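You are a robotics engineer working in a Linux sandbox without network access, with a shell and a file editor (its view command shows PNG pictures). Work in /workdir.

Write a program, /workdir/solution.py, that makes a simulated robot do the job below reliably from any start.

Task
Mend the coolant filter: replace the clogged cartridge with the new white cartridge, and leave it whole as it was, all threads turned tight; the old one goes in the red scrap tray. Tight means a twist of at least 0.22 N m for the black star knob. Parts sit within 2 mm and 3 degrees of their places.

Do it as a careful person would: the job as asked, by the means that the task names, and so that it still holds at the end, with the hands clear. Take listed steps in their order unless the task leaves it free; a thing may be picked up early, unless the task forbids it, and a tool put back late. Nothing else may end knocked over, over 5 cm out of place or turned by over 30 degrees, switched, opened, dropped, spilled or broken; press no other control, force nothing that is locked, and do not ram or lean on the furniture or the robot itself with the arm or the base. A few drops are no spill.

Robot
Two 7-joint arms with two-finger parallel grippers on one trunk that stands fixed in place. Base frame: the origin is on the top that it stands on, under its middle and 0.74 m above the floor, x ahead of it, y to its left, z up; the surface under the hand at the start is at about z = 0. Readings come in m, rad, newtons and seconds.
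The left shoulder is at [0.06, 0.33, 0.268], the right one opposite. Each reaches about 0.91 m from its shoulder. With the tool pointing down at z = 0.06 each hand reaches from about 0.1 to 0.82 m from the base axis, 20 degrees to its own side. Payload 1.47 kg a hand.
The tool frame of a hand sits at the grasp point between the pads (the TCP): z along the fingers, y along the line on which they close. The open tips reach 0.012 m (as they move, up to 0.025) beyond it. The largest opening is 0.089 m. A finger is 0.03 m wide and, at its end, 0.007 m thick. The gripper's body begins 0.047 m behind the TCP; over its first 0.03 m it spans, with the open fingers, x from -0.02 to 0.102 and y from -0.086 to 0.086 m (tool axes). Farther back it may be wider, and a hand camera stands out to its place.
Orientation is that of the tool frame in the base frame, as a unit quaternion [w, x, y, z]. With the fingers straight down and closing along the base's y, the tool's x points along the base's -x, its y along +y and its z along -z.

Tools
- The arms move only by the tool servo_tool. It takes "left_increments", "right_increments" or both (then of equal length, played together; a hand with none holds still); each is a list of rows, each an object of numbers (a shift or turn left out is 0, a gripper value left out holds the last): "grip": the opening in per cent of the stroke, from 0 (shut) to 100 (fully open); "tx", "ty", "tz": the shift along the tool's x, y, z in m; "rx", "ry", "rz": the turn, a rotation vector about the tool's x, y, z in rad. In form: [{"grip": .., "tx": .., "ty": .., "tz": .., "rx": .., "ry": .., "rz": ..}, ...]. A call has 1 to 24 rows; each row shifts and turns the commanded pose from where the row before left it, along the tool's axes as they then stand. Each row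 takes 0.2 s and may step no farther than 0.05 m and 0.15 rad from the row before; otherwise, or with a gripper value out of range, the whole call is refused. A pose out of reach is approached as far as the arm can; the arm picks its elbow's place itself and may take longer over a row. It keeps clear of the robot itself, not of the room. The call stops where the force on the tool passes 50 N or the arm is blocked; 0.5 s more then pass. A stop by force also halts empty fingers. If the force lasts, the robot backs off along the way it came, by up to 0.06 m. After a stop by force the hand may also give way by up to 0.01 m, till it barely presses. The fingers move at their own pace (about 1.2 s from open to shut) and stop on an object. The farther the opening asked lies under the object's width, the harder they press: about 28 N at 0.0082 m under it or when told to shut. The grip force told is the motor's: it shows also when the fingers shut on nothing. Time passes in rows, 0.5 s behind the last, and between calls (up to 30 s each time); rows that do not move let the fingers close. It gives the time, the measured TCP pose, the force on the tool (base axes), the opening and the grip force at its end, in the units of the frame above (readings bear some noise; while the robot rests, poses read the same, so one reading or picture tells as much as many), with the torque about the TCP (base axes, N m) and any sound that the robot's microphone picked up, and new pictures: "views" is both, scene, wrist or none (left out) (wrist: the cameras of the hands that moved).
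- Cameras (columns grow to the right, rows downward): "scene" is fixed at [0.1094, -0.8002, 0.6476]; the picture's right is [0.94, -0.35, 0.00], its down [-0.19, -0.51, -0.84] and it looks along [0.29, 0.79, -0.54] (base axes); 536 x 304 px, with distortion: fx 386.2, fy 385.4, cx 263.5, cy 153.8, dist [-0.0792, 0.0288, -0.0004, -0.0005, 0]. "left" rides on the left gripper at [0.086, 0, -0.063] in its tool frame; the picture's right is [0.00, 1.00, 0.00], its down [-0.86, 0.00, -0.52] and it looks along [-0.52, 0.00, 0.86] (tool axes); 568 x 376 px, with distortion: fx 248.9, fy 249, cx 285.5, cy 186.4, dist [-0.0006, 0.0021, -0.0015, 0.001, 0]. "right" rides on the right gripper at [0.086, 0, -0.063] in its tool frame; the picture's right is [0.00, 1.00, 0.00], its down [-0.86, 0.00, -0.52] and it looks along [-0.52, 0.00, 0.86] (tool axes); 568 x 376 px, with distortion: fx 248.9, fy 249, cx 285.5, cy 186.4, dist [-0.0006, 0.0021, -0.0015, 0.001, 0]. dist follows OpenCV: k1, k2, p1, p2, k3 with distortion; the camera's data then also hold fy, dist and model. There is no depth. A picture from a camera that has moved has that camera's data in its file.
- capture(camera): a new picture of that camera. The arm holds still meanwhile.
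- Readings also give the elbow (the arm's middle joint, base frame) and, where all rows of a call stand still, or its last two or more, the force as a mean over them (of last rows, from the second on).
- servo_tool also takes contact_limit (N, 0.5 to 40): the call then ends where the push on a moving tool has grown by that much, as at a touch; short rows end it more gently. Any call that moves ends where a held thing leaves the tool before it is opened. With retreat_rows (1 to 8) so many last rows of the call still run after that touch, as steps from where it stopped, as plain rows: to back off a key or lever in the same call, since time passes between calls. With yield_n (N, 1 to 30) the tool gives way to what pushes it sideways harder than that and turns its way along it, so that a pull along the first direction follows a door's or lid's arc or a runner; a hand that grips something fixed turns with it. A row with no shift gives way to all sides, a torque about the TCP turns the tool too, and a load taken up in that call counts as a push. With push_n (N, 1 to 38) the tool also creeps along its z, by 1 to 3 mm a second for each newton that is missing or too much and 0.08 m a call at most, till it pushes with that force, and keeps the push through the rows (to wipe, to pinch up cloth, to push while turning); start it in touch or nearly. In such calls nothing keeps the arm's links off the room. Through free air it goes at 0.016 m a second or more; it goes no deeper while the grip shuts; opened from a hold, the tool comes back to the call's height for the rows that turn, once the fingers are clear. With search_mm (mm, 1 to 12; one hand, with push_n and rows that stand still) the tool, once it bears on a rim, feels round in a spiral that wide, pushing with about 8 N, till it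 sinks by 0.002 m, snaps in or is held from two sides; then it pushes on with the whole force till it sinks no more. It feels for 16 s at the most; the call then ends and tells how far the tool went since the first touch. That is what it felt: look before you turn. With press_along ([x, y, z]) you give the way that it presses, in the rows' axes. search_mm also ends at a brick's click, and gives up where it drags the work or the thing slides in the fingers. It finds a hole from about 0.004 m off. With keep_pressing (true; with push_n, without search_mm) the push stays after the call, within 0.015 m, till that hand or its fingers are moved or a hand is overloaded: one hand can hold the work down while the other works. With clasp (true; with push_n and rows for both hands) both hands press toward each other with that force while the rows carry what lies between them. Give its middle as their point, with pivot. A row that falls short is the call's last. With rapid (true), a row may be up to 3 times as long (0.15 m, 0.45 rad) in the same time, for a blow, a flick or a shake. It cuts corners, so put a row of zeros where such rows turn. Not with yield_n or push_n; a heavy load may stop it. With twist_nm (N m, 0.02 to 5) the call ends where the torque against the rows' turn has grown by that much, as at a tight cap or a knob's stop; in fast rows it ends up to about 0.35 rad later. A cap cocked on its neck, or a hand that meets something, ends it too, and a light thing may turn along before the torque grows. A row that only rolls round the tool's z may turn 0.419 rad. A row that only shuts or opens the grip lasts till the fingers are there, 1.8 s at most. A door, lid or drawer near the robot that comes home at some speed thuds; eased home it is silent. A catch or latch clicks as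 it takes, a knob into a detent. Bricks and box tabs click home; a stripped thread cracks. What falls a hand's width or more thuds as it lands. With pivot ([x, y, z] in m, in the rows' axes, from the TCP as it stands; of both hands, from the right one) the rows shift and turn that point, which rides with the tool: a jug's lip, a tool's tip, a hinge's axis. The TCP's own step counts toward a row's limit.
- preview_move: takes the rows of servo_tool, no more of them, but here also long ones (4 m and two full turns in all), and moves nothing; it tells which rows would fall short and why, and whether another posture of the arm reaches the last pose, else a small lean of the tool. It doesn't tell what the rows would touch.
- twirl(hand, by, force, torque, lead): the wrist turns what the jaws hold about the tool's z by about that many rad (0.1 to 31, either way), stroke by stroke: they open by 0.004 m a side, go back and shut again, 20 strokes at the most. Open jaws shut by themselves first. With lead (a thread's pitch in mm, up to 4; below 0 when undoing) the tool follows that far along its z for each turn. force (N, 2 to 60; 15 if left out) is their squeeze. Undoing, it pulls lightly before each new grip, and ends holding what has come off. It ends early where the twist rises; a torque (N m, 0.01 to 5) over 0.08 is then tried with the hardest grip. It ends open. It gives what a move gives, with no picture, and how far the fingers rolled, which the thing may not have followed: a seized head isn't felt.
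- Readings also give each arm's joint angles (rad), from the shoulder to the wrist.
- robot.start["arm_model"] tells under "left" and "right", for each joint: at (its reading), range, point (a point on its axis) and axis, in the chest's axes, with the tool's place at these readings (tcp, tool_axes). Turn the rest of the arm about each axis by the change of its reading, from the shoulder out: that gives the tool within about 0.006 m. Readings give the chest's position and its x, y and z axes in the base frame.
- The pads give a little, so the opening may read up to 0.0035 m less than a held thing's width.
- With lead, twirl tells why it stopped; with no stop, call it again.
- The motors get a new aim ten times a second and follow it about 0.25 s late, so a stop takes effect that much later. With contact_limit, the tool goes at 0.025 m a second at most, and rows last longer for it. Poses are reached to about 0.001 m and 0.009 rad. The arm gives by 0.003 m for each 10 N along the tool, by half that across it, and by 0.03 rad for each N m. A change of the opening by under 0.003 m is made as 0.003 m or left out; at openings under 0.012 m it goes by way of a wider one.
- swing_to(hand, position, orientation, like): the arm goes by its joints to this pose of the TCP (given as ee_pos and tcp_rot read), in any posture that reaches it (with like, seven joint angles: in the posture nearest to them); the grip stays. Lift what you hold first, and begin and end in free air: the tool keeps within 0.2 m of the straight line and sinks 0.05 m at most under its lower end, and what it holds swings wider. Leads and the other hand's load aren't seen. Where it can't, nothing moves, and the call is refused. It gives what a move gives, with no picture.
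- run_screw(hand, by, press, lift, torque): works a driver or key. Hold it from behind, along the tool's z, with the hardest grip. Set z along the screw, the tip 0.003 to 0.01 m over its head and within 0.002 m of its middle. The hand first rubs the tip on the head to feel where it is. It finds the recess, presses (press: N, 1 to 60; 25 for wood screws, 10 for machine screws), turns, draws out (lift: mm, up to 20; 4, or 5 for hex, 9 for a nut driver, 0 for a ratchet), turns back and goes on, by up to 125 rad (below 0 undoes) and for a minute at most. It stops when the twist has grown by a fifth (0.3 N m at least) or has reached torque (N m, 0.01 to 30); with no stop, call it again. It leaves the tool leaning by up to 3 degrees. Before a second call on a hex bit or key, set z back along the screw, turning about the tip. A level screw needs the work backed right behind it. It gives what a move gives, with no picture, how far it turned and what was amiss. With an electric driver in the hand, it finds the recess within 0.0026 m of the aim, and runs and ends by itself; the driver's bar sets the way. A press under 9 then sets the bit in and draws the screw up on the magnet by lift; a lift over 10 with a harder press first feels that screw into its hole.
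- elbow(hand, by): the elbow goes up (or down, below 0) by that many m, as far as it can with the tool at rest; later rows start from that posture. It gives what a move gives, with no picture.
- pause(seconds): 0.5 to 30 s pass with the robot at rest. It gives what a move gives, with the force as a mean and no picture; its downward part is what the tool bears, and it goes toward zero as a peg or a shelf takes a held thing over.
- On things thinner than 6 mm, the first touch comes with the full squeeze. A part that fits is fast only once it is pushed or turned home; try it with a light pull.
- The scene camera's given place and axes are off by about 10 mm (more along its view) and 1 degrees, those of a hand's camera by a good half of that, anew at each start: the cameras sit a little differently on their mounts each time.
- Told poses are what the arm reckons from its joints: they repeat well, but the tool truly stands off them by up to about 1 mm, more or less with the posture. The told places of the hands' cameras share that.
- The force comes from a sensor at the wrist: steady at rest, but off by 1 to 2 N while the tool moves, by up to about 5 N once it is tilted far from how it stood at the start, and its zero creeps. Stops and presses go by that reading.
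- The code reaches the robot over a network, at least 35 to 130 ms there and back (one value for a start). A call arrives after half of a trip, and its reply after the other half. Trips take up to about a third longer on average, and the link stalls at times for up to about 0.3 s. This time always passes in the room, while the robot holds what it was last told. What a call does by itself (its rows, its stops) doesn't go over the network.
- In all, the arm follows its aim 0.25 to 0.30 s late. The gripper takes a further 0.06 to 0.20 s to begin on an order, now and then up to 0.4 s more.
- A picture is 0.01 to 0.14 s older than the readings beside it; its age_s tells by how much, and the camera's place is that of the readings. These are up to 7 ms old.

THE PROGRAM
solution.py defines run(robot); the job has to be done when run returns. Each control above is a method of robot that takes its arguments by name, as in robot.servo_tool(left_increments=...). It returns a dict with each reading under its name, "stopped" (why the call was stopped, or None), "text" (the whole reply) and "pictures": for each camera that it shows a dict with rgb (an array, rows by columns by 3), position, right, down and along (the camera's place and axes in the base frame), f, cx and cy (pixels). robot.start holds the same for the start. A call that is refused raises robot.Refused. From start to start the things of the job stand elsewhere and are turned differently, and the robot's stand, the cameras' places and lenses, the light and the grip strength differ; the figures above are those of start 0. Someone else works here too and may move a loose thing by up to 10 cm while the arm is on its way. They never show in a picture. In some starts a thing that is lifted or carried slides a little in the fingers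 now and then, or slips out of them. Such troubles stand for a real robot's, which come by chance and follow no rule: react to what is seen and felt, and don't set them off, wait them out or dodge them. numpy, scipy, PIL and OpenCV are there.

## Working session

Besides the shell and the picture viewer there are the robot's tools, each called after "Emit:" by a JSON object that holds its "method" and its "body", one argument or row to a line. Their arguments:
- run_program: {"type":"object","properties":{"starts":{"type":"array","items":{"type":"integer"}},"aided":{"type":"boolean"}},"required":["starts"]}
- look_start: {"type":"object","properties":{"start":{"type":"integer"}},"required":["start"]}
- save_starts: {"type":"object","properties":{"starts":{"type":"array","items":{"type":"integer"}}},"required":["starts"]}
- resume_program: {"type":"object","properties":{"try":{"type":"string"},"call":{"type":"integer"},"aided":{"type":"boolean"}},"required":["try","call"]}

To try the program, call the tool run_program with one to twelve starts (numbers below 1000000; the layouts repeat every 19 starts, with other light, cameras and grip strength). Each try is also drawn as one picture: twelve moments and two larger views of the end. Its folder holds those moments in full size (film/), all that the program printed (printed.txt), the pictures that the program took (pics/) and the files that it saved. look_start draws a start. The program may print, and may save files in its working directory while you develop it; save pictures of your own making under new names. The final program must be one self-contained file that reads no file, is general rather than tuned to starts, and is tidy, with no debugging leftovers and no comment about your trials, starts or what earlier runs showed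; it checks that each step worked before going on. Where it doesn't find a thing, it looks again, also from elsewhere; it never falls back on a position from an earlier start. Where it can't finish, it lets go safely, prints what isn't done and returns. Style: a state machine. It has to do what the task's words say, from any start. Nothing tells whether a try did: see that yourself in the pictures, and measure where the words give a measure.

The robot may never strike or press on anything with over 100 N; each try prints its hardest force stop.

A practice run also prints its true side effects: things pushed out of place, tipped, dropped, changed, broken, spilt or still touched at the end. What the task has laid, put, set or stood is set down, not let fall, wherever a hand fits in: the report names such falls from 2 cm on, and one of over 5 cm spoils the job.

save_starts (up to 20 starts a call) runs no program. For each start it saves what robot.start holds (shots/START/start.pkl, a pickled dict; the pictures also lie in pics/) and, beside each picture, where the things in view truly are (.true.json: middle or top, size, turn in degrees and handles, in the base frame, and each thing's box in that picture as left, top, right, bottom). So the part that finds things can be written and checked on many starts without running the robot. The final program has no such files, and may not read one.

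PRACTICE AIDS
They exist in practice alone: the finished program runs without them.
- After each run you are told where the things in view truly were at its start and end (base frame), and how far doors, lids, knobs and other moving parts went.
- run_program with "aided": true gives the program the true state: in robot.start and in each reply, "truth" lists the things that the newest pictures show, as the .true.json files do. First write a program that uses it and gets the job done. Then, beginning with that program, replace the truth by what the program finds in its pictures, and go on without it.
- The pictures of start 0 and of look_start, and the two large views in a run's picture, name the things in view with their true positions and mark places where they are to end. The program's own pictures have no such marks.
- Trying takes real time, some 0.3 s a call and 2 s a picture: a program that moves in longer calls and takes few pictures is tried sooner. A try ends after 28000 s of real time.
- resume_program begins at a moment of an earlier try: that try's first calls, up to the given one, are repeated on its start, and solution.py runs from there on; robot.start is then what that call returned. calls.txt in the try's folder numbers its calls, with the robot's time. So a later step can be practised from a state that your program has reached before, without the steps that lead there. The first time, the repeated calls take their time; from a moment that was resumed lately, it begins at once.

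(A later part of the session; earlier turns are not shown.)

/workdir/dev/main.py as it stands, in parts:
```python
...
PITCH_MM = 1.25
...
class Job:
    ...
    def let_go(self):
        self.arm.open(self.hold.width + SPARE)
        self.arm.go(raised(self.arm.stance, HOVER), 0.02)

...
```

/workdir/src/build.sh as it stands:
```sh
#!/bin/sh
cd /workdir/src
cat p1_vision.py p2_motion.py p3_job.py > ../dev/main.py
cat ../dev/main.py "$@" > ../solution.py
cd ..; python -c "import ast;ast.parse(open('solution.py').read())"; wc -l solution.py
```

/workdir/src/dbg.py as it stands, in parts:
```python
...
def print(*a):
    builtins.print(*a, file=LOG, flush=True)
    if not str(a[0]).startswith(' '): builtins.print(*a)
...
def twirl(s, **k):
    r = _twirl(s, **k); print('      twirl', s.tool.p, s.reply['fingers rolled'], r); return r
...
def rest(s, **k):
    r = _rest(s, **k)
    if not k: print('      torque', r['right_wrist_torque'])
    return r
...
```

```bash
cd /workdir; for s in 3 11; do echo == $s; grep -v '^ ' runs/017_start$s/full.txt | cut -c1-260;  grep twirl runs/017_start$s/full.txt | cut -c1-150; done
```

```text
== 3
first [{'name': 'black star knob', 'centre': [0.26, -0.05, 0.143], 'size': [0.035, 0.033, 0.023], 'yaw': -90.0, 'tilt': 0, 'foot_top_z': [0.131, 0.154]}] ([0.0, -0.03, 0.0, -0.01, -0.01], 0.0, 0.0, [-0.3, -2.3, 0.6])
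undone {'centre': [0.26, -0.05, 0.143], 'yaw': 139.0}
twirl 0.22 {'centre': [0.26, -0.05, 0.142], 'yaw': -99.0} t: 107.8 | left_ee_pos: [0.3001, 0.5501, 0.3998] | left_tcp_rot: [-0.002, -0.606, 0.795, 0.0] | left_force: [-0.4, 0.3, 0.2] | left_mean force: [-0.08, 0.21, 0.23] | left_wrist_torque: [-0.06, -0.05, 0.
pinched {'centre': [0.26, -0.05, 0.142], 'yaw': -99.0} 0.0348 ([0.07, 0.03, 0.02, 0.03, -0.06], -0.11, 0.13, [1.2, 4.0, 0.1])
twist 0.25 stopped in row 3 (right hand): the torque grew by the amount asked; the commanded pose is now the measured one -8.9 [0.04, 0.06, -0.25] 0.0348 ([-0.2, -0.1], 0.04, 0.12, [1.2, 3.0, 0.2]) {'centre': [0.26, -0.05, 0.142], 'yaw': -99.0}
twist 0.3 stopped in row 3 (right hand): the torque grew by the amount asked; the commanded pose is now the measured one -10.0 [0.21, -0.14, 0.12] 0.0348 ([-0.06, 0.13], 0.06, 0.13, [0.2, 2.6, 0.2]) {'centre': [0.26, -0.05, 0.142], 'yaw': -100.0}
twist 0.35 stopped in row 9 (right hand): the torque grew by the amount asked; the commanded pose is now the measured one -15.7 [0.31, -0.15, -0.18] 0.0348 ([-0.06, 0.06], -0.05, -0.08, [0.7, 0.7, 0.0]) {'centre': [0.26, -0.05, 0.142], 'yaw': -105.0}
twist 0.4 stopped in row 3 (right hand): the torque grew by the amount asked; the commanded pose is now the measured one -16.0 [0.02, -0.13, 0.06] 0.0348 ([0.01, 0.01], -0.04, 0.03, [-1.3, -0.9, 0.0]) {'centre': [0.26, -0.05, 0.142], 'yaw': -106.0}
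undone {'centre': [0.26, -0.05, 0.143], 'yaw': 123.0}
twirl 0.3 {'centre': [0.26, -0.05, 0.142], 'yaw': -104.0} t: 208.3 | left_ee_pos: [0.3001, 0.5501, 0.3998] | left_tcp_rot: [-0.002, -0.606, 0.795, 0.0] | left_force: [0.0, 0.1, 0.3] | left_mean force: [-0.04, 0.15, 0.2] | left_wrist_torque: [-0.03, 0.0, 0.0] |
pinched {'centre': [0.26, -0.05, 0.142], 'yaw': -104.0} 0.0348 ([-0.05, 0.1, -0.07, -0.01, 0.04], -0.02, 0.03, [-1.2, 0.8, 0.2])
step 0 -16.3 0.0348 ([0.21, 0.14, 0.19], 0.12, 0.19, [0.3, 1.9, 0.1]) {'centre': [0.26, -0.05, 0.142], 'yaw': -105.0}
step 1 -18.2 0.0348 ([0.29, 0.19, 0.15], 0.1, 0.02, [-1.9, -1.7, 0.6]) {'centre': [0.26, -0.05, 0.142], 'yaw': -107.0}
step 2 -20.1 0.0348 ([-0.01, 0.0, -0.11], 0.11, -0.12, [-3.6, 0.9, 0.2]) {'centre': [0.26, -0.05, 0.142], 'yaw': -107.0}
step 3 -22.0 0.0348 ([0.13, 0.02, 0.08], 0.08, -0.03, [1.5, 3.4, -3.6]) {'centre': [0.26, -0.05, 0.142], 'yaw': -108.0}
step 4 -24.0 0.0348 ([0.15, 0.2, 0.01], 0.05, -0.1, [-1.1, 4.0, -2.0]) {'centre': [0.26, -0.05, 0.142], 'yaw': -108.0}
step 5 -25.9 0.0344 ([0.21, -0.06, 0.11], -0.01, -0.05, [1.4, 3.7, -4.0]) {'centre': [0.26, -0.05, 0.142], 'yaw': -108.0}
step 6 -27.9 0.0344 ([0.08, 0.01, -0.15], -0.17, 0.01, [-1.7, 7.4, -7.8]) {'centre': [0.26, -0.05, 0.142], 'yaw': -108.0}
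step 7 -30.0 0.034 ([0.05, 0.1, -0.05], -0.2, -0.18, [-1.0, 4.9, -4.4]) {'centre': [0.26, -0.05, 0.142], 'yaw': -107.0}
step 8 -32.0 0.0336 ([0.11, -0.15, -0.11], -0.26, -0.25, [-2.0, 0.7, -0.4]) {'centre': [0.26, -0.05, 0.142], 'yaw': -107.0}
step 9 -34.0 0.0336 ([0.2, 0.08, 0.07], -0.01, -0.21, [0.7, -1.2, 0.1]) {'centre': [0.26, -0.05, 0.142], 'yaw': -108.0}
undone {'centre': [0.26, -0.05, 0.143], 'yaw': 122.0}
twirl 0.4 {'centre': [0.26, -0.05, 0.142], 'yaw': -113.0} t: 351.9 | left_ee_pos: [0.3001, 0.5501, 0.3998] | left_tcp_rot: [-0.002, -0.606, 0.795, 0.0] | left_force: [-0.2, -0.1, 0.5] | left_mean force: [-0.21, -0.11, 0.43] | left_wrist_torque: [-0.03, -0.04, 
pinched {'centre': [0.26, -0.05, 0.142], 'yaw': -113.0} 0.0348 ([-0.11, -0.07, -0.04, 0.11, -0.08], 0.0, 0.08, [0.9, 2.6, 0.1])
twist 0.25 stopped in row 3 (right hand): the torque grew by the amount asked; the commanded pose is now the measured one -24.0 [0.41, -0.28, -0.05] 0.0348 ([0.0, 0.02], 0.06, 0.05, [0.8, 2.6, 0.2]) {'centre': [0.26, -0.05, 0.142], 'yaw': -113.0}
twist 0.3 stopped in row 3 (right hand): the torque grew by the amount asked; the commanded pose is now the measured one -24.0 [-0.3, 0.11, -0.08] 0.0348 ([0.06, 0.07], 0.06, 0.05, [-0.8, -0.4, 0.0]) {'centre': [0.26, -0.05, 0.142], 'yaw': -113.0}
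twist 0.35 stopped in row 3 (right hand): the torque grew by the amount asked; the commanded pose is now the measured one -24.6 [-0.16, 0.1, -0.27] 0.0348 ([-0.18, 0.04], 0.07, 0.1, [0.8, 2.2, 0.1]) {'centre': [0.26, -0.05, 0.142], 'yaw': -113.0}
twist 0.4 stopped in row 4 (right hand): the torque grew by the amount asked; the commanded pose is now the measured one -25.7 [-0.22, 0.09, -0.26] 0.0348 ([-0.25, -0.2], -0.06, -0.03, [-1.7, -1.4, 0.1]) {'centre': [0.26, -0.05, 0.142], 'yaw': -113.0}
      twirl [ 0.259  -0.0506  0.1633] -3.997 None
      twirl [ 0.2592 -0.0506  0.1619] 4.136 the twist at the wrist rose to the torque asked for
twirl 0.22 {'centre': [0.26, -0.05, 0.142], 'yaw': -99.0} t: 107.8 | left_ee_pos: [0.3001, 0.5501, 0.3998] | left_tcp_rot: [-0.002, -0.606, 0.795, 0.0
      twirl [ 0.2597 -0.0502  0.161 ] -3.997 None
      twirl [ 0.2596 -0.0505  0.1602] 3.7 the twist at the wrist rose to the torque asked for
twirl 0.3 {'centre': [0.26, -0.05, 0.142], 'yaw': -104.0} t: 208.3 | left_ee_pos: [0.3001, 0.5501, 0.3998] | left_tcp_rot: [-0.002, -0.606, 0.795, 0.0
      twirl [ 0.2592 -0.0502  0.1631] -3.997 None
      twirl [ 0.2594 -0.0503  0.1616] 3.997 the twist at the wrist rose to the torque asked for
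twirl 0.4 {'centre': [0.26, -0.05, 0.142], 'yaw': -113.0} t: 351.9 | left_ee_pos: [0.3001, 0.5501, 0.3998] | left_tcp_rot: [-0.002, -0.606, 0.795, 0.0
== 11
first [{'name': 'black star knob', 'centre': [0.21, -0.1, 0.143], 'size': [0.035, 0.033, 0.023], 'yaw': -90.0, 'tilt': 0, 'foot_top_z': [0.131, 0.154]}] ([0.04, 0.04, -0.07, -0.08, -0.06], -0.08, -0.12, [-0.7, -3.7, 2.2])
undone {'centre': [0.21, -0.1, 0.143], 'yaw': 139.0}
twirl 0.22 {'centre': [0.21, -0.1, 0.142], 'yaw': -108.0} t: 121.9 | left_ee_pos: [0.3005, 0.5499, 0.3997] | left_tcp_rot: [0.001, -0.604, 0.797, 0.001] | left_force: [0.0, -0.3, 0.0] | left_mean force: [-0.07, -0.33, -0.06] | left_wrist_torque: [0.06, 0.0, 0.
pinched {'centre': [0.21, -0.1, 0.142], 'yaw': -108.0} 0.0347 ([-0.12, 0.02, 0.11, -0.03, -0.11], -0.02, 0.13, [-0.9, -0.2, 0.1])
twist 0.25 stopped in row 3 (right hand): the torque grew by the amount asked; the commanded pose is now the measured one -18.4 [-0.37, 0.09, 0.0] 0.0347 ([-0.09, 0.04], 0.0, -0.01, [1.4, 1.2, -0.1]) {'centre': [0.21, -0.1, 0.142], 'yaw': -108.0}
twist 0.3 stopped in row 4 (right hand): the torque grew by the amount asked; the commanded pose is now the measured one -19.3 [-0.38, 0.1, -0.14] 0.0347 ([-0.13, -0.01], -0.12, -0.17, [-1.2, -2.5, 1.2]) {'centre': [0.21, -0.1, 0.142], 'yaw': -108.0}
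twist 0.35 stopped in row 3 (right hand): the torque grew by the amount asked; the commanded pose is now the measured one -19.8 [-0.02, 0.07, -0.13] 0.0347 ([-0.13, -0.18], 0.06, 0.03, [-1.0, 1.1, -0.1]) {'centre': [0.21, -0.1, 0.142], 'yaw': -108.0}
twist 0.4 stopped in row 20 (right hand): the torque grew by the amount asked; the commanded pose is now the measured one -34.9 [0.43, -0.2, -0.03] 0.0331 ([0.03, 0.04], -0.26, -0.13, [3.2, 4.5, -0.3]) {'centre': [0.21, -0.1, 0.142], 'yaw': -108.0}
undone {'centre': [0.21, -0.1, 0.143], 'yaw': 122.0}
twirl 0.3 {'centre': [0.21, -0.1, 0.142], 'yaw': -111.0} t: 227.4 | left_ee_pos: [0.3005, 0.55, 0.3997] | left_tcp_rot: [0.001, -0.604, 0.797, 0.001] | left_force: [0.0, -0.1, 0.1] | left_mean force: [-0.05, -0.13, 0.11] | left_wrist_torque: [0.04, 0.01, 0.0] 
pinched {'centre': [0.21, -0.1, 0.142], 'yaw': -111.0} 0.0347 ([-0.13, 0.05, 0.13, -0.13, -0.03], -0.1, 0.16, [0.5, 1.9, -0.4])
step 0 -21.6 0.0347 ([0.28, 0.01, -0.13], -0.14, 0.11, [0.0, 2.2, -0.3]) {'centre': [0.21, -0.1, 0.142], 'yaw': -111.0}
step 1 -23.5 0.0347 ([0.03, -0.12, 0.06], 0.06, -0.16, [0.6, -0.7, -0.4]) {'centre': [0.21, -0.1, 0.142], 'yaw': -111.0}
step 2 -25.5 0.0347 ([-0.02, -0.04, 0.04], -0.02, -0.14, [-1.9, -3.2, -0.4]) {'centre': [0.21, -0.1, 0.142], 'yaw': -111.0}
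step 3 -27.5 0.0343 ([0.08, 0.0, -0.01], -0.24, -0.15, [1.3, 0.6, -0.3]) {'centre': [0.21, -0.1, 0.142], 'yaw': -111.0}
step 4 -29.5 0.0343 ([-0.01, -0.18, -0.2], 0.02, 0.03, [0.5, 4.9, -3.5]) {'centre': [0.21, -0.1, 0.142], 'yaw': -110.0}
step 5 -31.5 0.0339 ([0.0, -0.1, -0.27], -0.02, -0.16, [1.7, 3.0, -1.8]) {'centre': [0.21, -0.1, 0.142], 'yaw': -110.0}
step 6 -33.5 0.0339 ([-0.16, -0.22, -0.02], -0.18, -0.27, [-2.5, -3.0, -0.3]) {'centre': [0.21, -0.1, 0.142], 'yaw': -109.0}
step 7 -35.4 0.0335 ([0.24, -0.07, -0.24], -0.19, -0.24, [0.1, -2.1, -0.7]) {'centre': [0.21, -0.1, 0.142], 'yaw': -109.0}
step 8 -37.3 0.0331 ([0.05, 0.23, -0.05], -0.07, -0.14, [1.1, -0.2, -4.3]) {'centre': [0.21, -0.1, 0.142], 'yaw': -110.0}
step 9 -39.2 0.0331 ([0.11, 0.0, -0.03], -0.04, -0.04, [3.1, 1.5, -4.1]) {'centre': [0.21, -0.1, 0.142], 'yaw': -111.0}
undone {'centre': [0.21, -0.1, 0.143], 'yaw': 119.0}
twirl 0.4 {'centre': [0.21, -0.1, 0.142], 'yaw': -118.0} t: 384.2 | left_ee_pos: [0.3005, 0.5499, 0.3997] | left_tcp_rot: [0.001, -0.604, 0.797, 0.001] | left_force: [-0.3, -0.4, 0.1] | left_mean force: [-0.28, -0.41, 0.11] | left_wrist_torque: [0.1, -0.04, -0
pinched {'centre': [0.21, -0.1, 0.142], 'yaw': -118.0} 0.0347 ([-0.09, 0.03, 0.05, -0.1, 0.04], -0.04, 0.0, [3.4, -0.7, -0.3])
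twist 0.25 stopped in row 3 (right hand): the torque grew by the amount asked; the commanded pose is now the measured one -27.4 [-0.25, 0.18, -0.28] 0.0347 ([-0.07, -0.18], 0.09, 0.04, [-0.9, -0.9, -0.2]) {'centre': [0.21, -0.1, 0.142], 'yaw': -118.0}
twist 0.3 stopped in row 3 (right hand): the torque grew by the amount asked; the commanded pose is now the measured one -27.4 [0.35, -0.12, -0.08] 0.0347 ([-0.21, 0.01], -0.07, -0.04, [0.8, 1.2, -0.2]) {'centre': [0.21, -0.1, 0.142], 'yaw': -118.0}
twist 0.35 stopped in row 3 (right hand): the torque grew by the amount asked; the commanded pose is now the measured one -27.8 [0.35, -0.16, -0.09] 0.0347 ([-0.21, -0.06], -0.08, -0.08, [-1.0, -2.4, 0.8]) {'centre': [0.21, -0.1, 0.142], 'yaw': -118.0}
twist 0.4 stopped in row 3 (right hand): the torque grew by the amount asked; the commanded pose is now the measured one -28.2 [-0.12, 0.18, -0.25] 0.0347 ([-0.06, 0.06], -0.11, -0.11, [0.4, 0.0, -0.1]) {'centre': [0.21, -0.1, 0.142], 'yaw': -118.0}
      twirl [ 0.2103 -0.1005  0.1621] -3.997 None
      twirl [ 0.2109 -0.0994  0.161 ] 4.241 the twist at the wrist rose to the torque asked for
twirl 0.22 {'centre': [0.21, -0.1, 0.142], 'yaw': -108.0} t: 121.9 | left_ee_pos: [0.3005, 0.5499, 0.3997] | left_tcp_rot: [0.001, -0.604, 0.797, 0.00
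      twirl [ 0.2106 -0.0999  0.1596] -3.997 None
      twirl [ 0.2105 -0.0994  0.1591] 3.683 the twist at the wrist rose to the torque asked for
twirl 0.3 {'centre': [0.21, -0.1, 0.142], 'yaw': -111.0} t: 227.4 | left_ee_pos: [0.3005, 0.55, 0.3997] | left_tcp_rot: [0.001, -0.604, 0.797, 0.001] 
      twirl [ 0.2105 -0.0999  0.1622] -3.997 None
      twirl [ 0.2107 -0.0994  0.1613] 4.154 the twist at the wrist rose to the torque asked for
twirl 0.4 {'centre': [0.21, -0.1, 0.142], 'yaw': -118.0} t: 384.2 | left_ee_pos: [0.3005, 0.5499, 0.3997] | left_tcp_rot: [0.001, -0.604, 0.797, 0.001
```

```bash
cd /workdir; cat > src/x_torque.py <<'EOF'

class Trial(Dev):
    def ky(s):
        r = s.arm.rest(views='wrist'); t = [t for t in r['truth'] if t['name'] == 'black star knob'][0]
        return t['yaw'], t['foot_top_z']
    def unscrew(s):
        s.arm.twirl(by=-4, lead=-PITCH_MM); print('undone', s.ky())
        for tor in (0.1, 0.15, 0.22, 0.3, 0.3, 0.4, 0.3, 0.4, 0.5, 0.3, 0.6, 0.8, 1.2):
            t0 = s.arm.reply['t']
            stop = s.arm.twirl(by=31 if tor == 0.1 else 2, lead=PITCH_MM, torque=tor); r = s.arm.reply
            extra = {k: v for k, v in r.items() if not k.startswith(('left', 'chest', 'text', 'pictures', 'truth', 'right_', 't'))}
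            print('twirl', tor, 'dt %.0f' % (r['t'] - t0), extra, 'z', s.arm.tool.p[2], 'w', s.arm.width, s.ky())
        print(r['text'][-500:])
        s.let_go()
        return None
EOF
src/build.sh dbg.py x_torque.py
```

```text
1483 solution.py
```

Emit:
{"method": "run_program", "body": {
  "starts": [13,18,2,4],
  "aided": true
}}

```text
start 13: the program ran to its end; ended at 292 s after 71 calls; force stops 0; side effects: none; picture: runs/018_start13/film.png
truly, at the start (base frame, m): white cartridge middle [0.166, -0.195, 0.032], turned 137.0 degrees; blue filter housing middle [0.26, -0.15, 0.087], turned -90.0 degrees; black star knob middle [0.26, -0.15, 0.143], turned -90.0 degrees; scrap top [0.207, 0.036, 0.004], turned -75.0 degrees; leaflet middle [0.543, -0.103, 0.133], turned -95.0 degrees; red scrap tray middle [0.207, 0.036, 0.018], turned -75.0 degrees
truly, at the end (base frame, m): white cartridge middle [0.166, -0.195, 0.032], turned 137.0 degrees; blue filter housing middle [0.26, -0.15, 0.087], turned -90.0 degrees; black star knob middle [0.26, -0.15, 0.142], turned -126.0 degrees; scrap top [0.207, 0.036, 0.004], turned -75.0 degrees; red scrap tray middle [0.207, 0.036, 0.018], turned -75.0 degrees; leaflet middle [0.543, -0.103, 0.133], turned -95.0 degrees
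.0, [0.132, 0.155])
twirl 0.1 dt 18 {'stopped': 'the twist at the wrist rose to the torque asked for', 'fingers rolled': 3.648, 'strokes': 3} z 0.1618 w 0.0512 (-91.0, [0.131, 0.154])
twirl 0.15 dt 13 {'stopped': 'the twist at the wrist rose to the torque asked for', 'fingers rolled': 0.017, 'strokes': 2} z 0.1618 w 0.0504 (-95.0, [0.131, 0.154])
twirl 0.22 dt 13 {'stopped': 'the twist at the wrist rose to the torque asked for', 'fingers rolled': 0.017, 'strokes': 2} z 0.1619 w 0.0504 (-99.0, [0.131, 0.154])
twirl 0.3 dt 13 {'stopped': 'the twist at the wrist rose to the torque asked for', 'fingers rolled': 0.0, 'strokes': 2} z 0.162 w 0.0504 (-103.0, [0.131, 0.154])
twirl 0.3 dt 13 {'stopped': 'the twist at the wrist rose to the torque asked for', 'fingers rolled': 0.017, 'strokes': 2} z 0.162 w 0.0504 (-106.0, [0.131, 0.154])
twirl 0.4 dt 13 {'stopped': 'the twist at the wrist rose to the torque asked for', 'fingers rolled': 0.0, 'strokes': 2} z 0.162 w 0.0504 (-111.0, [0.131, 0.154])
twirl 0.3 dt 13 {'stopped': 'the twist at the wrist rose to the torque asked for', 'fingers rolled': 0.0, 'strokes': 2} z 0.162 w 0.0504 (-112.0, [0.131, 0.154])
twirl 0.4 dt 13 {'stopped': 'the twist at the wrist rose to the torque asked for', 'fingers rolled': 0.0, 'strokes': 2} z 0.162 w 0.0504 (-112.0, [0.131, 0.154])
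twirl 0.5 dt 13 {'stopped': 'the twist at the wrist rose to the torque asked for', 'fingers rolled': 0.0, 'strokes': 2} z 0.1619 w 0.0504 (-116.0, [0.131, 0.154])
twirl 0.3 dt 13 {'stopped': 'the twist at the wrist rose to the torque asked for', 'fingers rolled': 0.0, 'strokes': 2} z 0.1618 w 0.0504 (-117.0, [0.131, 0.154])
twirl 0.6 dt 9 {'stopped': None, 'fingers rolled': 2.007, 'strokes': 2} z 0.1613 w 0.0493 (-125.0, [0.131, 0.154])
twirl 0.8 dt 24 {'stopped': None, 'fingers rolled': 2.007, 'strokes': 3} z 0.1617 w 0.0496 (-126.0, [0.131, 0.154])
twirl 1.2 dt 24 {'stopped': None, 'fingers rolled': 2.007, 'strokes': 3} z 0.1624 w 0.0515 (-126.0, [0.131, 0.154])
[-0.075, 0.393, 0.526]
right_ee_pos: [0.2604, -0.1482, 0.1624]
right_tcp_rot: [0.003, -0.603, 0.798, 0.0]
right_force: [0.0, 0.1, 0.1]
right_mean force: [0.08, 0.03, 0.02]
right_wrist_torque: [0.0, -0.01, 0.01]
right_width: 0.0515
right_gripper_force: 0.0
right_joint angles: [0.084, -0.791, 0.635, 2.78, 0.496, 1.089, 2.168]
right_elbow: [-0.12, -0.314, 0.504]
chest position: [0.0001, -0.0002, 0.2681]
chest axes: [[1.0, 0.0, 0.0], [0.0, 1.0, 0.0], [0.0, 0.0, 1.0]]
fingers rolled: 2.007
strokes: 3

start 18: the program ran to its end; ended at 275 s after 70 calls; force stops 0; side effects: none; picture: runs/018_start18/film.png
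truly, at the start (base frame, m): white cartridge middle [0.025, -0.19, 0.032], turned -69.0 degrees; blue filter housing middle [0.21, 0.0, 0.087], turned -90.0 degrees; black star knob middle [0.21, 0.0, 0.143], turned -90.0 degrees; scrap top [0.285, 0.251, 0.004], turned -115.0 degrees; leaflet middle [0.507, -0.139, 0.133], turned -91.0 degrees; red scrap tray middle [0.285, 0.251, 0.018], turned -115.0 degrees
truly, at the end (base frame, m): white cartridge middle [0.025, -0.19, 0.032], turned -69.0 degrees; blue filter housing middle [0.21, 0.0, 0.087], turned -90.0 degrees; black star knob middle [0.21, 0.0, 0.142], turned -126.0 degrees; scrap top [0.285, 0.251, 0.004], turned -115.0 degrees; red scrap tray middle [0.285, 0.251, 0.018], turned -115.0 degrees; leaflet middle [0.507, -0.139, 0.133], turned -91.0 degrees
the wrist rose to the torque asked for', 'fingers rolled': 3.683, 'strokes': 3} z 0.1614 w 0.0512 (-88.0, [0.131, 0.154])
twirl 0.15 dt 13 {'stopped': 'the twist at the wrist rose to the torque asked for', 'fingers rolled': 0.017, 'strokes': 2} z 0.1614 w 0.0504 (-94.0, [0.131, 0.154])
twirl 0.22 dt 13 {'stopped': 'the twist at the wrist rose to the torque asked for', 'fingers rolled': 0.017, 'strokes': 2} z 0.1614 w 0.0504 (-99.0, [0.131, 0.154])
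twirl 0.3 dt 13 {'stopped': 'the twist at the wrist rose to the torque asked for', 'fingers rolled': 0.017, 'strokes': 2} z 0.1614 w 0.0504 (-102.0, [0.131, 0.154])
twirl 0.3 dt 13 {'stopped': 'the twist at the wrist rose to the torque asked for', 'fingers rolled': 0.017, 'strokes': 2} z 0.1612 w 0.0504 (-105.0, [0.131, 0.154])
twirl 0.4 dt 13 {'stopped': 'the twist at the wrist rose to the torque asked for', 'fingers rolled': 0.017, 'strokes': 2} z 0.1612 w 0.0504 (-107.0, [0.131, 0.154])
twirl 0.3 dt 12 {'stopped': 'the twist at the wrist rose to the torque asked for', 'fingers rolled': 0.017, 'strokes': 2} z 0.1611 w 0.0504 (-107.0, [0.131, 0.154])
twirl 0.4 dt 13 {'stopped': 'the twist at the wrist rose to the torque asked for', 'fingers rolled': 0.017, 'strokes': 2} z 0.1613 w 0.0504 (-108.0, [0.131, 0.154])
twirl 0.5 dt 13 {'stopped': 'the twist at the wrist rose to the torque asked for', 'fingers rolled': 0.105, 'strokes': 2} z 0.1611 w 0.0493 (-122.0, [0.131, 0.154])
twirl 0.3 dt 13 {'stopped': 'the twist at the wrist rose to the torque asked for', 'fingers rolled': 0.0, 'strokes': 2} z 0.161 w 0.0504 (-124.0, [0.131, 0.154])
twirl 0.6 dt 13 {'stopped': 'the twist at the wrist rose to the torque asked for', 'fingers rolled': 0.0, 'strokes': 2} z 0.1607 w 0.0496 (-124.0, [0.131, 0.154])
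twirl 0.8 dt 10 {'stopped': None, 'fingers rolled': 2.007, 'strokes': 2} z 0.1616 w 0.0499 (-125.0, [0.131, 0.154])
twirl 1.2 dt 24 {'stopped': None, 'fingers rolled': 2.007, 'strokes': 3} z 0.1618 w 0.0512 (-126.0, [0.131, 0.154])
[-0.08, 0.468, 0.4921]
right_ee_pos: [0.2103, 0.0002, 0.1618]
right_tcp_rot: [0.003, 0.711, -0.704, 0.0]
right_force: [0.2, 0.1, -0.3]
right_mean force: [0.2, -0.02, -0.44]
right_wrist_torque: [-0.02, 0.02, 0.0]
right_width: 0.0512
right_gripper_force: 0.0
right_joint angles: [0.18, -0.443, 0.923, 2.503, 0.431, 0.969, 2.356]
right_elbow: [-0.043, -0.3059, 0.5461]
chest position: [0.0, -0.0001, 0.268]
chest axes: [[1.0, 0.0, 0.0], [0.0, 1.0, 0.0], [0.0, 0.0, 1.0]]
fingers rolled: 2.007
strokes: 3

start 2: the program ran to its end; ended at 302 s after 70 calls; force stops 0; side effects: none; picture: runs/018_start2/film.png
truly, at the start (base frame, m): white cartridge middle [0.259, -0.307, 0.032], turned -78.0 degrees; blue filter housing middle [0.26, -0.05, 0.087], turned -90.0 degrees; black star knob middle [0.26, -0.05, 0.143], turned -90.0 degrees; scrap top [0.245, 0.246, 0.004], turned -125.0 degrees; leaflet middle [0.552, -0.049, 0.133], turned -78.0 degrees; red scrap tray middle [0.245, 0.246, 0.018], turned -125.0 degrees
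truly, at the end (base frame, m): white cartridge middle [0.259, -0.307, 0.032], turned -78.0 degrees; blue filter housing middle [0.26, -0.05, 0.087], turned -90.0 degrees; black star knob middle [0.26, -0.05, 0.142], turned -127.0 degrees; scrap top [0.245, 0.246, 0.004], turned -125.0 degrees; leaflet middle [0.552, -0.049, 0.133], turned -78.0 degrees; red scrap tray middle [0.245, 0.246, 0.018], turned -125.0 degrees
2, 0.155])
twirl 0.1 dt 18 {'stopped': 'the twist at the wrist rose to the torque asked for', 'fingers rolled': 3.665, 'strokes': 3} z 0.1619 w 0.0515 (-91.0, [0.131, 0.154])
twirl 0.15 dt 13 {'stopped': 'the twist at the wrist rose to the torque asked for', 'fingers rolled': 0.017, 'strokes': 2} z 0.1619 w 0.0504 (-95.0, [0.131, 0.154])
twirl 0.22 dt 13 {'stopped': 'the twist at the wrist rose to the torque asked for', 'fingers rolled': 0.017, 'strokes': 2} z 0.1619 w 0.0504 (-99.0, [0.131, 0.154])
twirl 0.3 dt 13 {'stopped': 'the twist at the wrist rose to the torque asked for', 'fingers rolled': 0.017, 'strokes': 2} z 0.1619 w 0.0504 (-104.0, [0.131, 0.154])
twirl 0.3 dt 13 {'stopped': 'the twist at the wrist rose to the torque asked for', 'fingers rolled': 0.0, 'strokes': 2} z 0.1618 w 0.0504 (-106.0, [0.131, 0.154])
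twirl 0.4 dt 13 {'stopped': 'the twist at the wrist rose to the torque asked for', 'fingers rolled': 0.017, 'strokes': 2} z 0.1616 w 0.0504 (-112.0, [0.131, 0.154])
twirl 0.3 dt 13 {'stopped': 'the twist at the wrist rose to the torque asked for', 'fingers rolled': 0.0, 'strokes': 2} z 0.1617 w 0.0504 (-113.0, [0.131, 0.154])
twirl 0.4 dt 13 {'stopped': 'the twist at the wrist rose to the torque asked for', 'fingers rolled': 0.0, 'strokes': 2} z 0.1616 w 0.0504 (-113.0, [0.131, 0.154])
twirl 0.5 dt 13 {'stopped': 'the twist at the wrist rose to the torque asked for', 'fingers rolled': 0.157, 'strokes': 2} z 0.1615 w 0.0491 (-124.0, [0.131, 0.154])
twirl 0.3 dt 13 {'stopped': 'the twist at the wrist rose to the torque asked for', 'fingers rolled': 0.0, 'strokes': 2} z 0.1614 w 0.0491 (-124.0, [0.131, 0.154])
twirl 0.6 dt 21 {'stopped': None, 'fingers rolled': 2.007, 'strokes': 3} z 0.1617 w 0.0497 (-126.0, [0.131, 0.154])
twirl 0.8 dt 27 {'stopped': None, 'fingers rolled': 2.007, 'strokes': 3} z 0.1625 w 0.052 (-127.0, [0.131, 0.154])
twirl 1.2 dt 24 {'stopped': None, 'fingers rolled': 2.007, 'strokes': 3} z 0.1631 w 0.0512 (-127.0, [0.131, 0.154])
73, 0.388, 0.5281]
right_ee_pos: [0.2602, -0.0505, 0.1631]
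right_tcp_rot: [-0.001, -0.701, 0.713, 0.0]
right_force: [0.9, -0.3, 0.3]
right_mean force: [0.93, -0.08, -0.14]
right_wrist_torque: [0.06, 0.13, -0.01]
right_width: 0.0512
right_gripper_force: 0.1
right_joint angles: [0.131, -0.48, 0.787, 2.564, 0.407, 0.972, 2.208]
right_elbow: [-0.046, -0.3061, 0.5451]
chest position: [0.0001, -0.0, 0.268]
chest axes: [[1.0, 0.0, 0.0], [0.0, 1.0, 0.0], [0.0, 0.0, 1.0]]
fingers rolled: 2.007
strokes: 3

start 4: the program ran to its end; ended at 291 s after 71 calls; force stops 0; side effects: none; picture: runs/018_start4/film.png
truly, at the start (base frame, m): white cartridge middle [0.22, -0.274, 0.032], turned -176.0 degrees; blue filter housing middle [0.26, -0.15, 0.087], turned -90.0 degrees; black star knob middle [0.26, -0.15, 0.143], turned -90.0 degrees; scrap top [0.306, 0.047, 0.004], turned -122.0 degrees; leaflet middle [0.549, -0.055, 0.133], turned -97.0 degrees; red scrap tray middle [0.306, 0.047, 0.018], turned -122.0 degrees
truly, at the end (base frame, m): white cartridge middle [0.22, -0.274, 0.032], turned -176.0 degrees; blue filter housing middle [0.26, -0.15, 0.087], turned -90.0 degrees; black star knob middle [0.26, -0.15, 0.142], turned -126.0 degrees; scrap top [0.306, 0.047, 0.004], turned -122.0 degrees; red scrap tray middle [0.306, 0.047, 0.018], turned -122.0 degrees; leaflet middle [0.549, -0.055, 0.133], turned -97.0 degrees
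ist at the wrist rose to the torque asked for', 'fingers rolled': 3.665, 'strokes': 3} z 0.1615 w 0.0511 (-91.0, [0.131, 0.154])
twirl 0.15 dt 13 {'stopped': 'the twist at the wrist rose to the torque asked for', 'fingers rolled': 0.017, 'strokes': 2} z 0.1615 w 0.0503 (-93.0, [0.131, 0.154])
twirl 0.22 dt 13 {'stopped': 'the twist at the wrist rose to the torque asked for', 'fingers rolled': 0.017, 'strokes': 2} z 0.1615 w 0.0503 (-99.0, [0.131, 0.154])
twirl 0.3 dt 13 {'stopped': 'the twist at the wrist rose to the torque asked for', 'fingers rolled': 0.157, 'strokes': 2} z 0.1615 w 0.0503 (-110.0, [0.131, 0.154])
twirl 0.3 dt 13 {'stopped': 'the twist at the wrist rose to the torque asked for', 'fingers rolled': 0.0, 'strokes': 2} z 0.1614 w 0.0503 (-112.0, [0.131, 0.154])
twirl 0.4 dt 13 {'stopped': 'the twist at the wrist rose to the torque asked for', 'fingers rolled': 0.0, 'strokes': 2} z 0.1613 w 0.0503 (-112.0, [0.131, 0.154])
twirl 0.3 dt 12 {'stopped': 'the twist at the wrist rose to the torque asked for', 'fingers rolled': 0.0, 'strokes': 2} z 0.1613 w 0.0503 (-113.0, [0.131, 0.154])
twirl 0.4 dt 13 {'stopped': 'the twist at the wrist rose to the torque asked for', 'fingers rolled': 0.0, 'strokes': 2} z 0.1612 w 0.0503 (-116.0, [0.131, 0.154])
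twirl 0.5 dt 13 {'stopped': 'the twist at the wrist rose to the torque asked for', 'fingers rolled': 0.017, 'strokes': 2} z 0.1613 w 0.0503 (-121.0, [0.131, 0.154])
twirl 0.3 dt 13 {'stopped': 'the twist at the wrist rose to the torque asked for', 'fingers rolled': 0.0, 'strokes': 2} z 0.1613 w 0.0503 (-123.0, [0.131, 0.154])
twirl 0.6 dt 13 {'stopped': 'the twist at the wrist rose to the torque asked for', 'fingers rolled': 0.0, 'strokes': 2} z 0.1612 w 0.0492 (-124.0, [0.131, 0.154])
twirl 0.8 dt 19 {'stopped': None, 'fingers rolled': 2.007, 'strokes': 3} z 0.1607 w 0.0492 (-125.0, [0.131, 0.154])
twirl 1.2 dt 18 {'stopped': None, 'fingers rolled': 2.007, 'strokes': 2} z 0.1606 w 0.0496 (-126.0, [0.131, 0.154])
0.377, 0.5318]
right_ee_pos: [0.2604, -0.1496, 0.1606]
right_tcp_rot: [0.001, -0.291, 0.957, 0.002]
right_force: [0.1, -0.3, 0.3]
right_mean force: [0.24, -0.26, 0.27]
right_wrist_torque: [0.05, 0.01, 0.01]
right_width: 0.0496
right_gripper_force: 0.0
right_joint angles: [-0.073, -0.876, 0.766, 2.77, 0.623, 1.162, 2.754]
right_elbow: [-0.1381, -0.2791, 0.485]
chest position: [0.0001, -0.0001, 0.2681]
chest axes: [[1.0, 0.0, 0.0], [0.0, 1.0, 0.0], [0.0, 0.0, 1.0]]
fingers rolled: 2.007
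strokes: 2
```

```bash
cd /workdir; for s in 13 18 2 4; do echo == $s; grep -v '^ ' runs/018_start$s/full.txt | cut -c1-220;  done
```

```text
== 13
undone (140.0, [0.132, 0.155])
twirl 0.1 dt 18 {'stopped': 'the twist at the wrist rose to the torque asked for', 'fingers rolled': 3.648, 'strokes': 3} z 0.1618 w 0.0512 (-91.0, [0.131, 0.154])
twirl 0.15 dt 13 {'stopped': 'the twist at the wrist rose to the torque asked for', 'fingers rolled': 0.017, 'strokes': 2} z 0.1618 w 0.0504 (-95.0, [0.131, 0.154])
twirl 0.22 dt 13 {'stopped': 'the twist at the wrist rose to the torque asked for', 'fingers rolled': 0.017, 'strokes': 2} z 0.1619 w 0.0504 (-99.0, [0.131, 0.154])
twirl 0.3 dt 13 {'stopped': 'the twist at the wrist rose to the torque asked for', 'fingers rolled': 0.0, 'strokes': 2} z 0.162 w 0.0504 (-103.0, [0.131, 0.154])
twirl 0.3 dt 13 {'stopped': 'the twist at the wrist rose to the torque asked for', 'fingers rolled': 0.017, 'strokes': 2} z 0.162 w 0.0504 (-106.0, [0.131, 0.154])
twirl 0.4 dt 13 {'stopped': 'the twist at the wrist rose to the torque asked for', 'fingers rolled': 0.0, 'strokes': 2} z 0.162 w 0.0504 (-111.0, [0.131, 0.154])
twirl 0.3 dt 13 {'stopped': 'the twist at the wrist rose to the torque asked for', 'fingers rolled': 0.0, 'strokes': 2} z 0.162 w 0.0504 (-112.0, [0.131, 0.154])
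twirl 0.4 dt 13 {'stopped': 'the twist at the wrist rose to the torque asked for', 'fingers rolled': 0.0, 'strokes': 2} z 0.162 w 0.0504 (-112.0, [0.131, 0.154])
twirl 0.5 dt 13 {'stopped': 'the twist at the wrist rose to the torque asked for', 'fingers rolled': 0.0, 'strokes': 2} z 0.1619 w 0.0504 (-116.0, [0.131, 0.154])
twirl 0.3 dt 13 {'stopped': 'the twist at the wrist rose to the torque asked for', 'fingers rolled': 0.0, 'strokes': 2} z 0.1618 w 0.0504 (-117.0, [0.131, 0.154])
twirl 0.6 dt 9 {'stopped': None, 'fingers rolled': 2.007, 'strokes': 2} z 0.1613 w 0.0493 (-125.0, [0.131, 0.154])
twirl 0.8 dt 24 {'stopped': None, 'fingers rolled': 2.007, 'strokes': 3} z 0.1617 w 0.0496 (-126.0, [0.131, 0.154])
twirl 1.2 dt 24 {'stopped': None, 'fingers rolled': 2.007, 'strokes': 3} z 0.1624 w 0.0515 (-126.0, [0.131, 0.154])
[-0.075, 0.393, 0.526]
right_ee_pos: [0.2604, -0.1482, 0.1624]
right_tcp_rot: [0.003, -0.603, 0.798, 0.0]
right_force: [0.0, 0.1, 0.1]
right_mean force: [0.08, 0.03, 0.02]
right_wrist_torque: [0.0, -0.01, 0.01]
right_width: 0.0515
right_gripper_force: 0.0
right_joint angles: [0.084, -0.791, 0.635, 2.78, 0.496, 1.089, 2.168]
right_elbow: [-0.12, -0.314, 0.504]
chest position: [0.0001, -0.0002, 0.2681]
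chest axes: [[1.0, 0.0, 0.0], [0.0, 1.0, 0.0], [0.0, 0.0, 1.0]]
fingers rolled: 2.007
strokes: 3
== 18
undone (139.0, [0.132, 0.155])
twirl 0.1 dt 18 {'stopped': 'the twist at the wrist rose to the torque asked for', 'fingers rolled': 3.683, 'strokes': 3} z 0.1614 w 0.0512 (-88.0, [0.131, 0.154])
twirl 0.15 dt 13 {'stopped': 'the twist at the wrist rose to the torque asked for', 'fingers rolled': 0.017, 'strokes': 2} z 0.1614 w 0.0504 (-94.0, [0.131, 0.154])
twirl 0.22 dt 13 {'stopped': 'the twist at the wrist rose to the torque asked for', 'fingers rolled': 0.017, 'strokes': 2} z 0.1614 w 0.0504 (-99.0, [0.131, 0.154])
twirl 0.3 dt 13 {'stopped': 'the twist at the wrist rose to the torque asked for', 'fingers rolled': 0.017, 'strokes': 2} z 0.1614 w 0.0504 (-102.0, [0.131, 0.154])
twirl 0.3 dt 13 {'stopped': 'the twist at the wrist rose to the torque asked for', 'fingers rolled': 0.017, 'strokes': 2} z 0.1612 w 0.0504 (-105.0, [0.131, 0.154])
twirl 0.4 dt 13 {'stopped': 'the twist at the wrist rose to the torque asked for', 'fingers rolled': 0.017, 'strokes': 2} z 0.1612 w 0.0504 (-107.0, [0.131, 0.154])
twirl 0.3 dt 12 {'stopped': 'the twist at the wrist rose to the torque asked for', 'fingers rolled': 0.017, 'strokes': 2} z 0.1611 w 0.0504 (-107.0, [0.131, 0.154])
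twirl 0.4 dt 13 {'stopped': 'the twist at the wrist rose to the torque asked for', 'fingers rolled': 0.017, 'strokes': 2} z 0.1613 w 0.0504 (-108.0, [0.131, 0.154])
twirl 0.5 dt 13 {'stopped': 'the twist at the wrist rose to the torque asked for', 'fingers rolled': 0.105, 'strokes': 2} z 0.1611 w 0.0493 (-122.0, [0.131, 0.154])
twirl 0.3 dt 13 {'stopped': 'the twist at the wrist rose to the torque asked for', 'fingers rolled': 0.0, 'strokes': 2} z 0.161 w 0.0504 (-124.0, [0.131, 0.154])
twirl 0.6 dt 13 {'stopped': 'the twist at the wrist rose to the torque asked for', 'fingers rolled': 0.0, 'strokes': 2} z 0.1607 w 0.0496 (-124.0, [0.131, 0.154])
twirl 0.8 dt 10 {'stopped': None, 'fingers rolled': 2.007, 'strokes': 2} z 0.1616 w 0.0499 (-125.0, [0.131, 0.154])
twirl 1.2 dt 24 {'stopped': None, 'fingers rolled': 2.007, 'strokes': 3} z 0.1618 w 0.0512 (-126.0, [0.131, 0.154])
[-0.08, 0.468, 0.4921]
right_ee_pos: [0.2103, 0.0002, 0.1618]
right_tcp_rot: [0.003, 0.711, -0.704, 0.0]
right_force: [0.2, 0.1, -0.3]
right_mean force: [0.2, -0.02, -0.44]
right_wrist_torque: [-0.02, 0.02, 0.0]
right_width: 0.0512
right_gripper_force: 0.0
right_joint angles: [0.18, -0.443, 0.923, 2.503, 0.431, 0.969, 2.356]
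right_elbow: [-0.043, -0.3059, 0.5461]
chest position: [0.0, -0.0001, 0.268]
chest axes: [[1.0, 0.0, 0.0], [0.0, 1.0, 0.0], [0.0, 0.0, 1.0]]
fingers rolled: 2.007
strokes: 3
== 2
undone (140.0, [0.132, 0.155])
twirl 0.1 dt 18 {'stopped': 'the twist at the wrist rose to the torque asked for', 'fingers rolled': 3.665, 'strokes': 3} z 0.1619 w 0.0515 (-91.0, [0.131, 0.154])
twirl 0.15 dt 13 {'stopped': 'the twist at the wrist rose to the torque asked for', 'fingers rolled': 0.017, 'strokes': 2} z 0.1619 w 0.0504 (-95.0, [0.131, 0.154])
twirl 0.22 dt 13 {'stopped': 'the twist at the wrist rose to the torque asked for', 'fingers rolled': 0.017, 'strokes': 2} z 0.1619 w 0.0504 (-99.0, [0.131, 0.154])
twirl 0.3 dt 13 {'stopped': 'the twist at the wrist rose to the torque asked for', 'fingers rolled': 0.017, 'strokes': 2} z 0.1619 w 0.0504 (-104.0, [0.131, 0.154])
twirl 0.3 dt 13 {'stopped': 'the twist at the wrist rose to the torque asked for', 'fingers rolled': 0.0, 'strokes': 2} z 0.1618 w 0.0504 (-106.0, [0.131, 0.154])
twirl 0.4 dt 13 {'stopped': 'the twist at the wrist rose to the torque asked for', 'fingers rolled': 0.017, 'strokes': 2} z 0.1616 w 0.0504 (-112.0, [0.131, 0.154])
twirl 0.3 dt 13 {'stopped': 'the twist at the wrist rose to the torque asked for', 'fingers rolled': 0.0, 'strokes': 2} z 0.1617 w 0.0504 (-113.0, [0.131, 0.154])
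twirl 0.4 dt 13 {'stopped': 'the twist at the wrist rose to the torque asked for', 'fingers rolled': 0.0, 'strokes': 2} z 0.1616 w 0.0504 (-113.0, [0.131, 0.154])
twirl 0.5 dt 13 {'stopped': 'the twist at the wrist rose to the torque asked for', 'fingers rolled': 0.157, 'strokes': 2} z 0.1615 w 0.0491 (-124.0, [0.131, 0.154])
twirl 0.3 dt 13 {'stopped': 'the twist at the wrist rose to the torque asked for', 'fingers rolled': 0.0, 'strokes': 2} z 0.1614 w 0.0491 (-124.0, [0.131, 0.154])
twirl 0.6 dt 21 {'stopped': None, 'fingers rolled': 2.007, 'strokes': 3} z 0.1617 w 0.0497 (-126.0, [0.131, 0.154])
twirl 0.8 dt 27 {'stopped': None, 'fingers rolled': 2.007, 'strokes': 3} z 0.1625 w 0.052 (-127.0, [0.131, 0.154])
twirl 1.2 dt 24 {'stopped': None, 'fingers rolled': 2.007, 'strokes': 3} z 0.1631 w 0.0512 (-127.0, [0.131, 0.154])
73, 0.388, 0.5281]
right_ee_pos: [0.2602, -0.0505, 0.1631]
right_tcp_rot: [-0.001, -0.701, 0.713, 0.0]
right_force: [0.9, -0.3, 0.3]
right_mean force: [0.93, -0.08, -0.14]
right_wrist_torque: [0.06, 0.13, -0.01]
right_width: 0.0512
right_gripper_force: 0.1
right_joint angles: [0.131, -0.48, 0.787, 2.564, 0.407, 0.972, 2.208]
right_elbow: [-0.046, -0.3061, 0.5451]
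chest position: [0.0001, -0.0, 0.268]
chest axes: [[1.0, 0.0, 0.0], [0.0, 1.0, 0.0], [0.0, 0.0, 1.0]]
fingers rolled: 2.007
strokes: 3
== 4
undone (139.0, [0.132, 0.155])
twirl 0.1 dt 18 {'stopped': 'the twist at the wrist rose to the torque asked for', 'fingers rolled': 3.665, 'strokes': 3} z 0.1615 w 0.0511 (-91.0, [0.131, 0.154])
twirl 0.15 dt 13 {'stopped': 'the twist at the wrist rose to the torque asked for', 'fingers rolled': 0.017, 'strokes': 2} z 0.1615 w 0.0503 (-93.0, [0.131, 0.154])
twirl 0.22 dt 13 {'stopped': 'the twist at the wrist rose to the torque asked for', 'fingers rolled': 0.017, 'strokes': 2} z 0.1615 w 0.0503 (-99.0, [0.131, 0.154])
twirl 0.3 dt 13 {'stopped': 'the twist at the wrist rose to the torque asked for', 'fingers rolled': 0.157, 'strokes': 2} z 0.1615 w 0.0503 (-110.0, [0.131, 0.154])
twirl 0.3 dt 13 {'stopped': 'the twist at the wrist rose to the torque asked for', 'fingers rolled': 0.0, 'strokes': 2} z 0.1614 w 0.0503 (-112.0, [0.131, 0.154])
twirl 0.4 dt 13 {'stopped': 'the twist at the wrist rose to the torque asked for', 'fingers rolled': 0.0, 'strokes': 2} z 0.1613 w 0.0503 (-112.0, [0.131, 0.154])
twirl 0.3 dt 12 {'stopped': 'the twist at the wrist rose to the torque asked for', 'fingers rolled': 0.0, 'strokes': 2} z 0.1613 w 0.0503 (-113.0, [0.131, 0.154])
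twirl 0.4 dt 13 {'stopped': 'the twist at the wrist rose to the torque asked for', 'fingers rolled': 0.0, 'strokes': 2} z 0.1612 w 0.0503 (-116.0, [0.131, 0.154])
twirl 0.5 dt 13 {'stopped': 'the twist at the wrist rose to the torque asked for', 'fingers rolled': 0.017, 'strokes': 2} z 0.1613 w 0.0503 (-121.0, [0.131, 0.154])
twirl 0.3 dt 13 {'stopped': 'the twist at the wrist rose to the torque asked for', 'fingers rolled': 0.0, 'strokes': 2} z 0.1613 w 0.0503 (-123.0, [0.131, 0.154])
twirl 0.6 dt 13 {'stopped': 'the twist at the wrist rose to the torque asked for', 'fingers rolled': 0.0, 'strokes': 2} z 0.1612 w 0.0492 (-124.0, [0.131, 0.154])
twirl 0.8 dt 19 {'stopped': None, 'fingers rolled': 2.007, 'strokes': 3} z 0.1607 w 0.0492 (-125.0, [0.131, 0.154])
twirl 1.2 dt 18 {'stopped': None, 'fingers rolled': 2.007, 'strokes': 2} z 0.1606 w 0.0496 (-126.0, [0.131, 0.154])
0.377, 0.5318]
right_ee_pos: [0.2604, -0.1496, 0.1606]
right_tcp_rot: [0.001, -0.291, 0.957, 0.002]
right_force: [0.1, -0.3, 0.3]
right_mean force: [0.24, -0.26, 0.27]
right_wrist_torque: [0.05, 0.01, 0.01]
right_width: 0.0496
right_gripper_force: 0.0
right_joint angles: [-0.073, -0.876, 0.766, 2.77, 0.623, 1.162, 2.754]
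right_elbow: [-0.1381, -0.2791, 0.485]
chest position: [0.0001, -0.0001, 0.2681]
chest axes: [[1.0, 0.0, 0.0], [0.0, 1.0, 0.0], [0.0, 0.0, 1.0]]
fingers rolled: 2.007
strokes: 2
```

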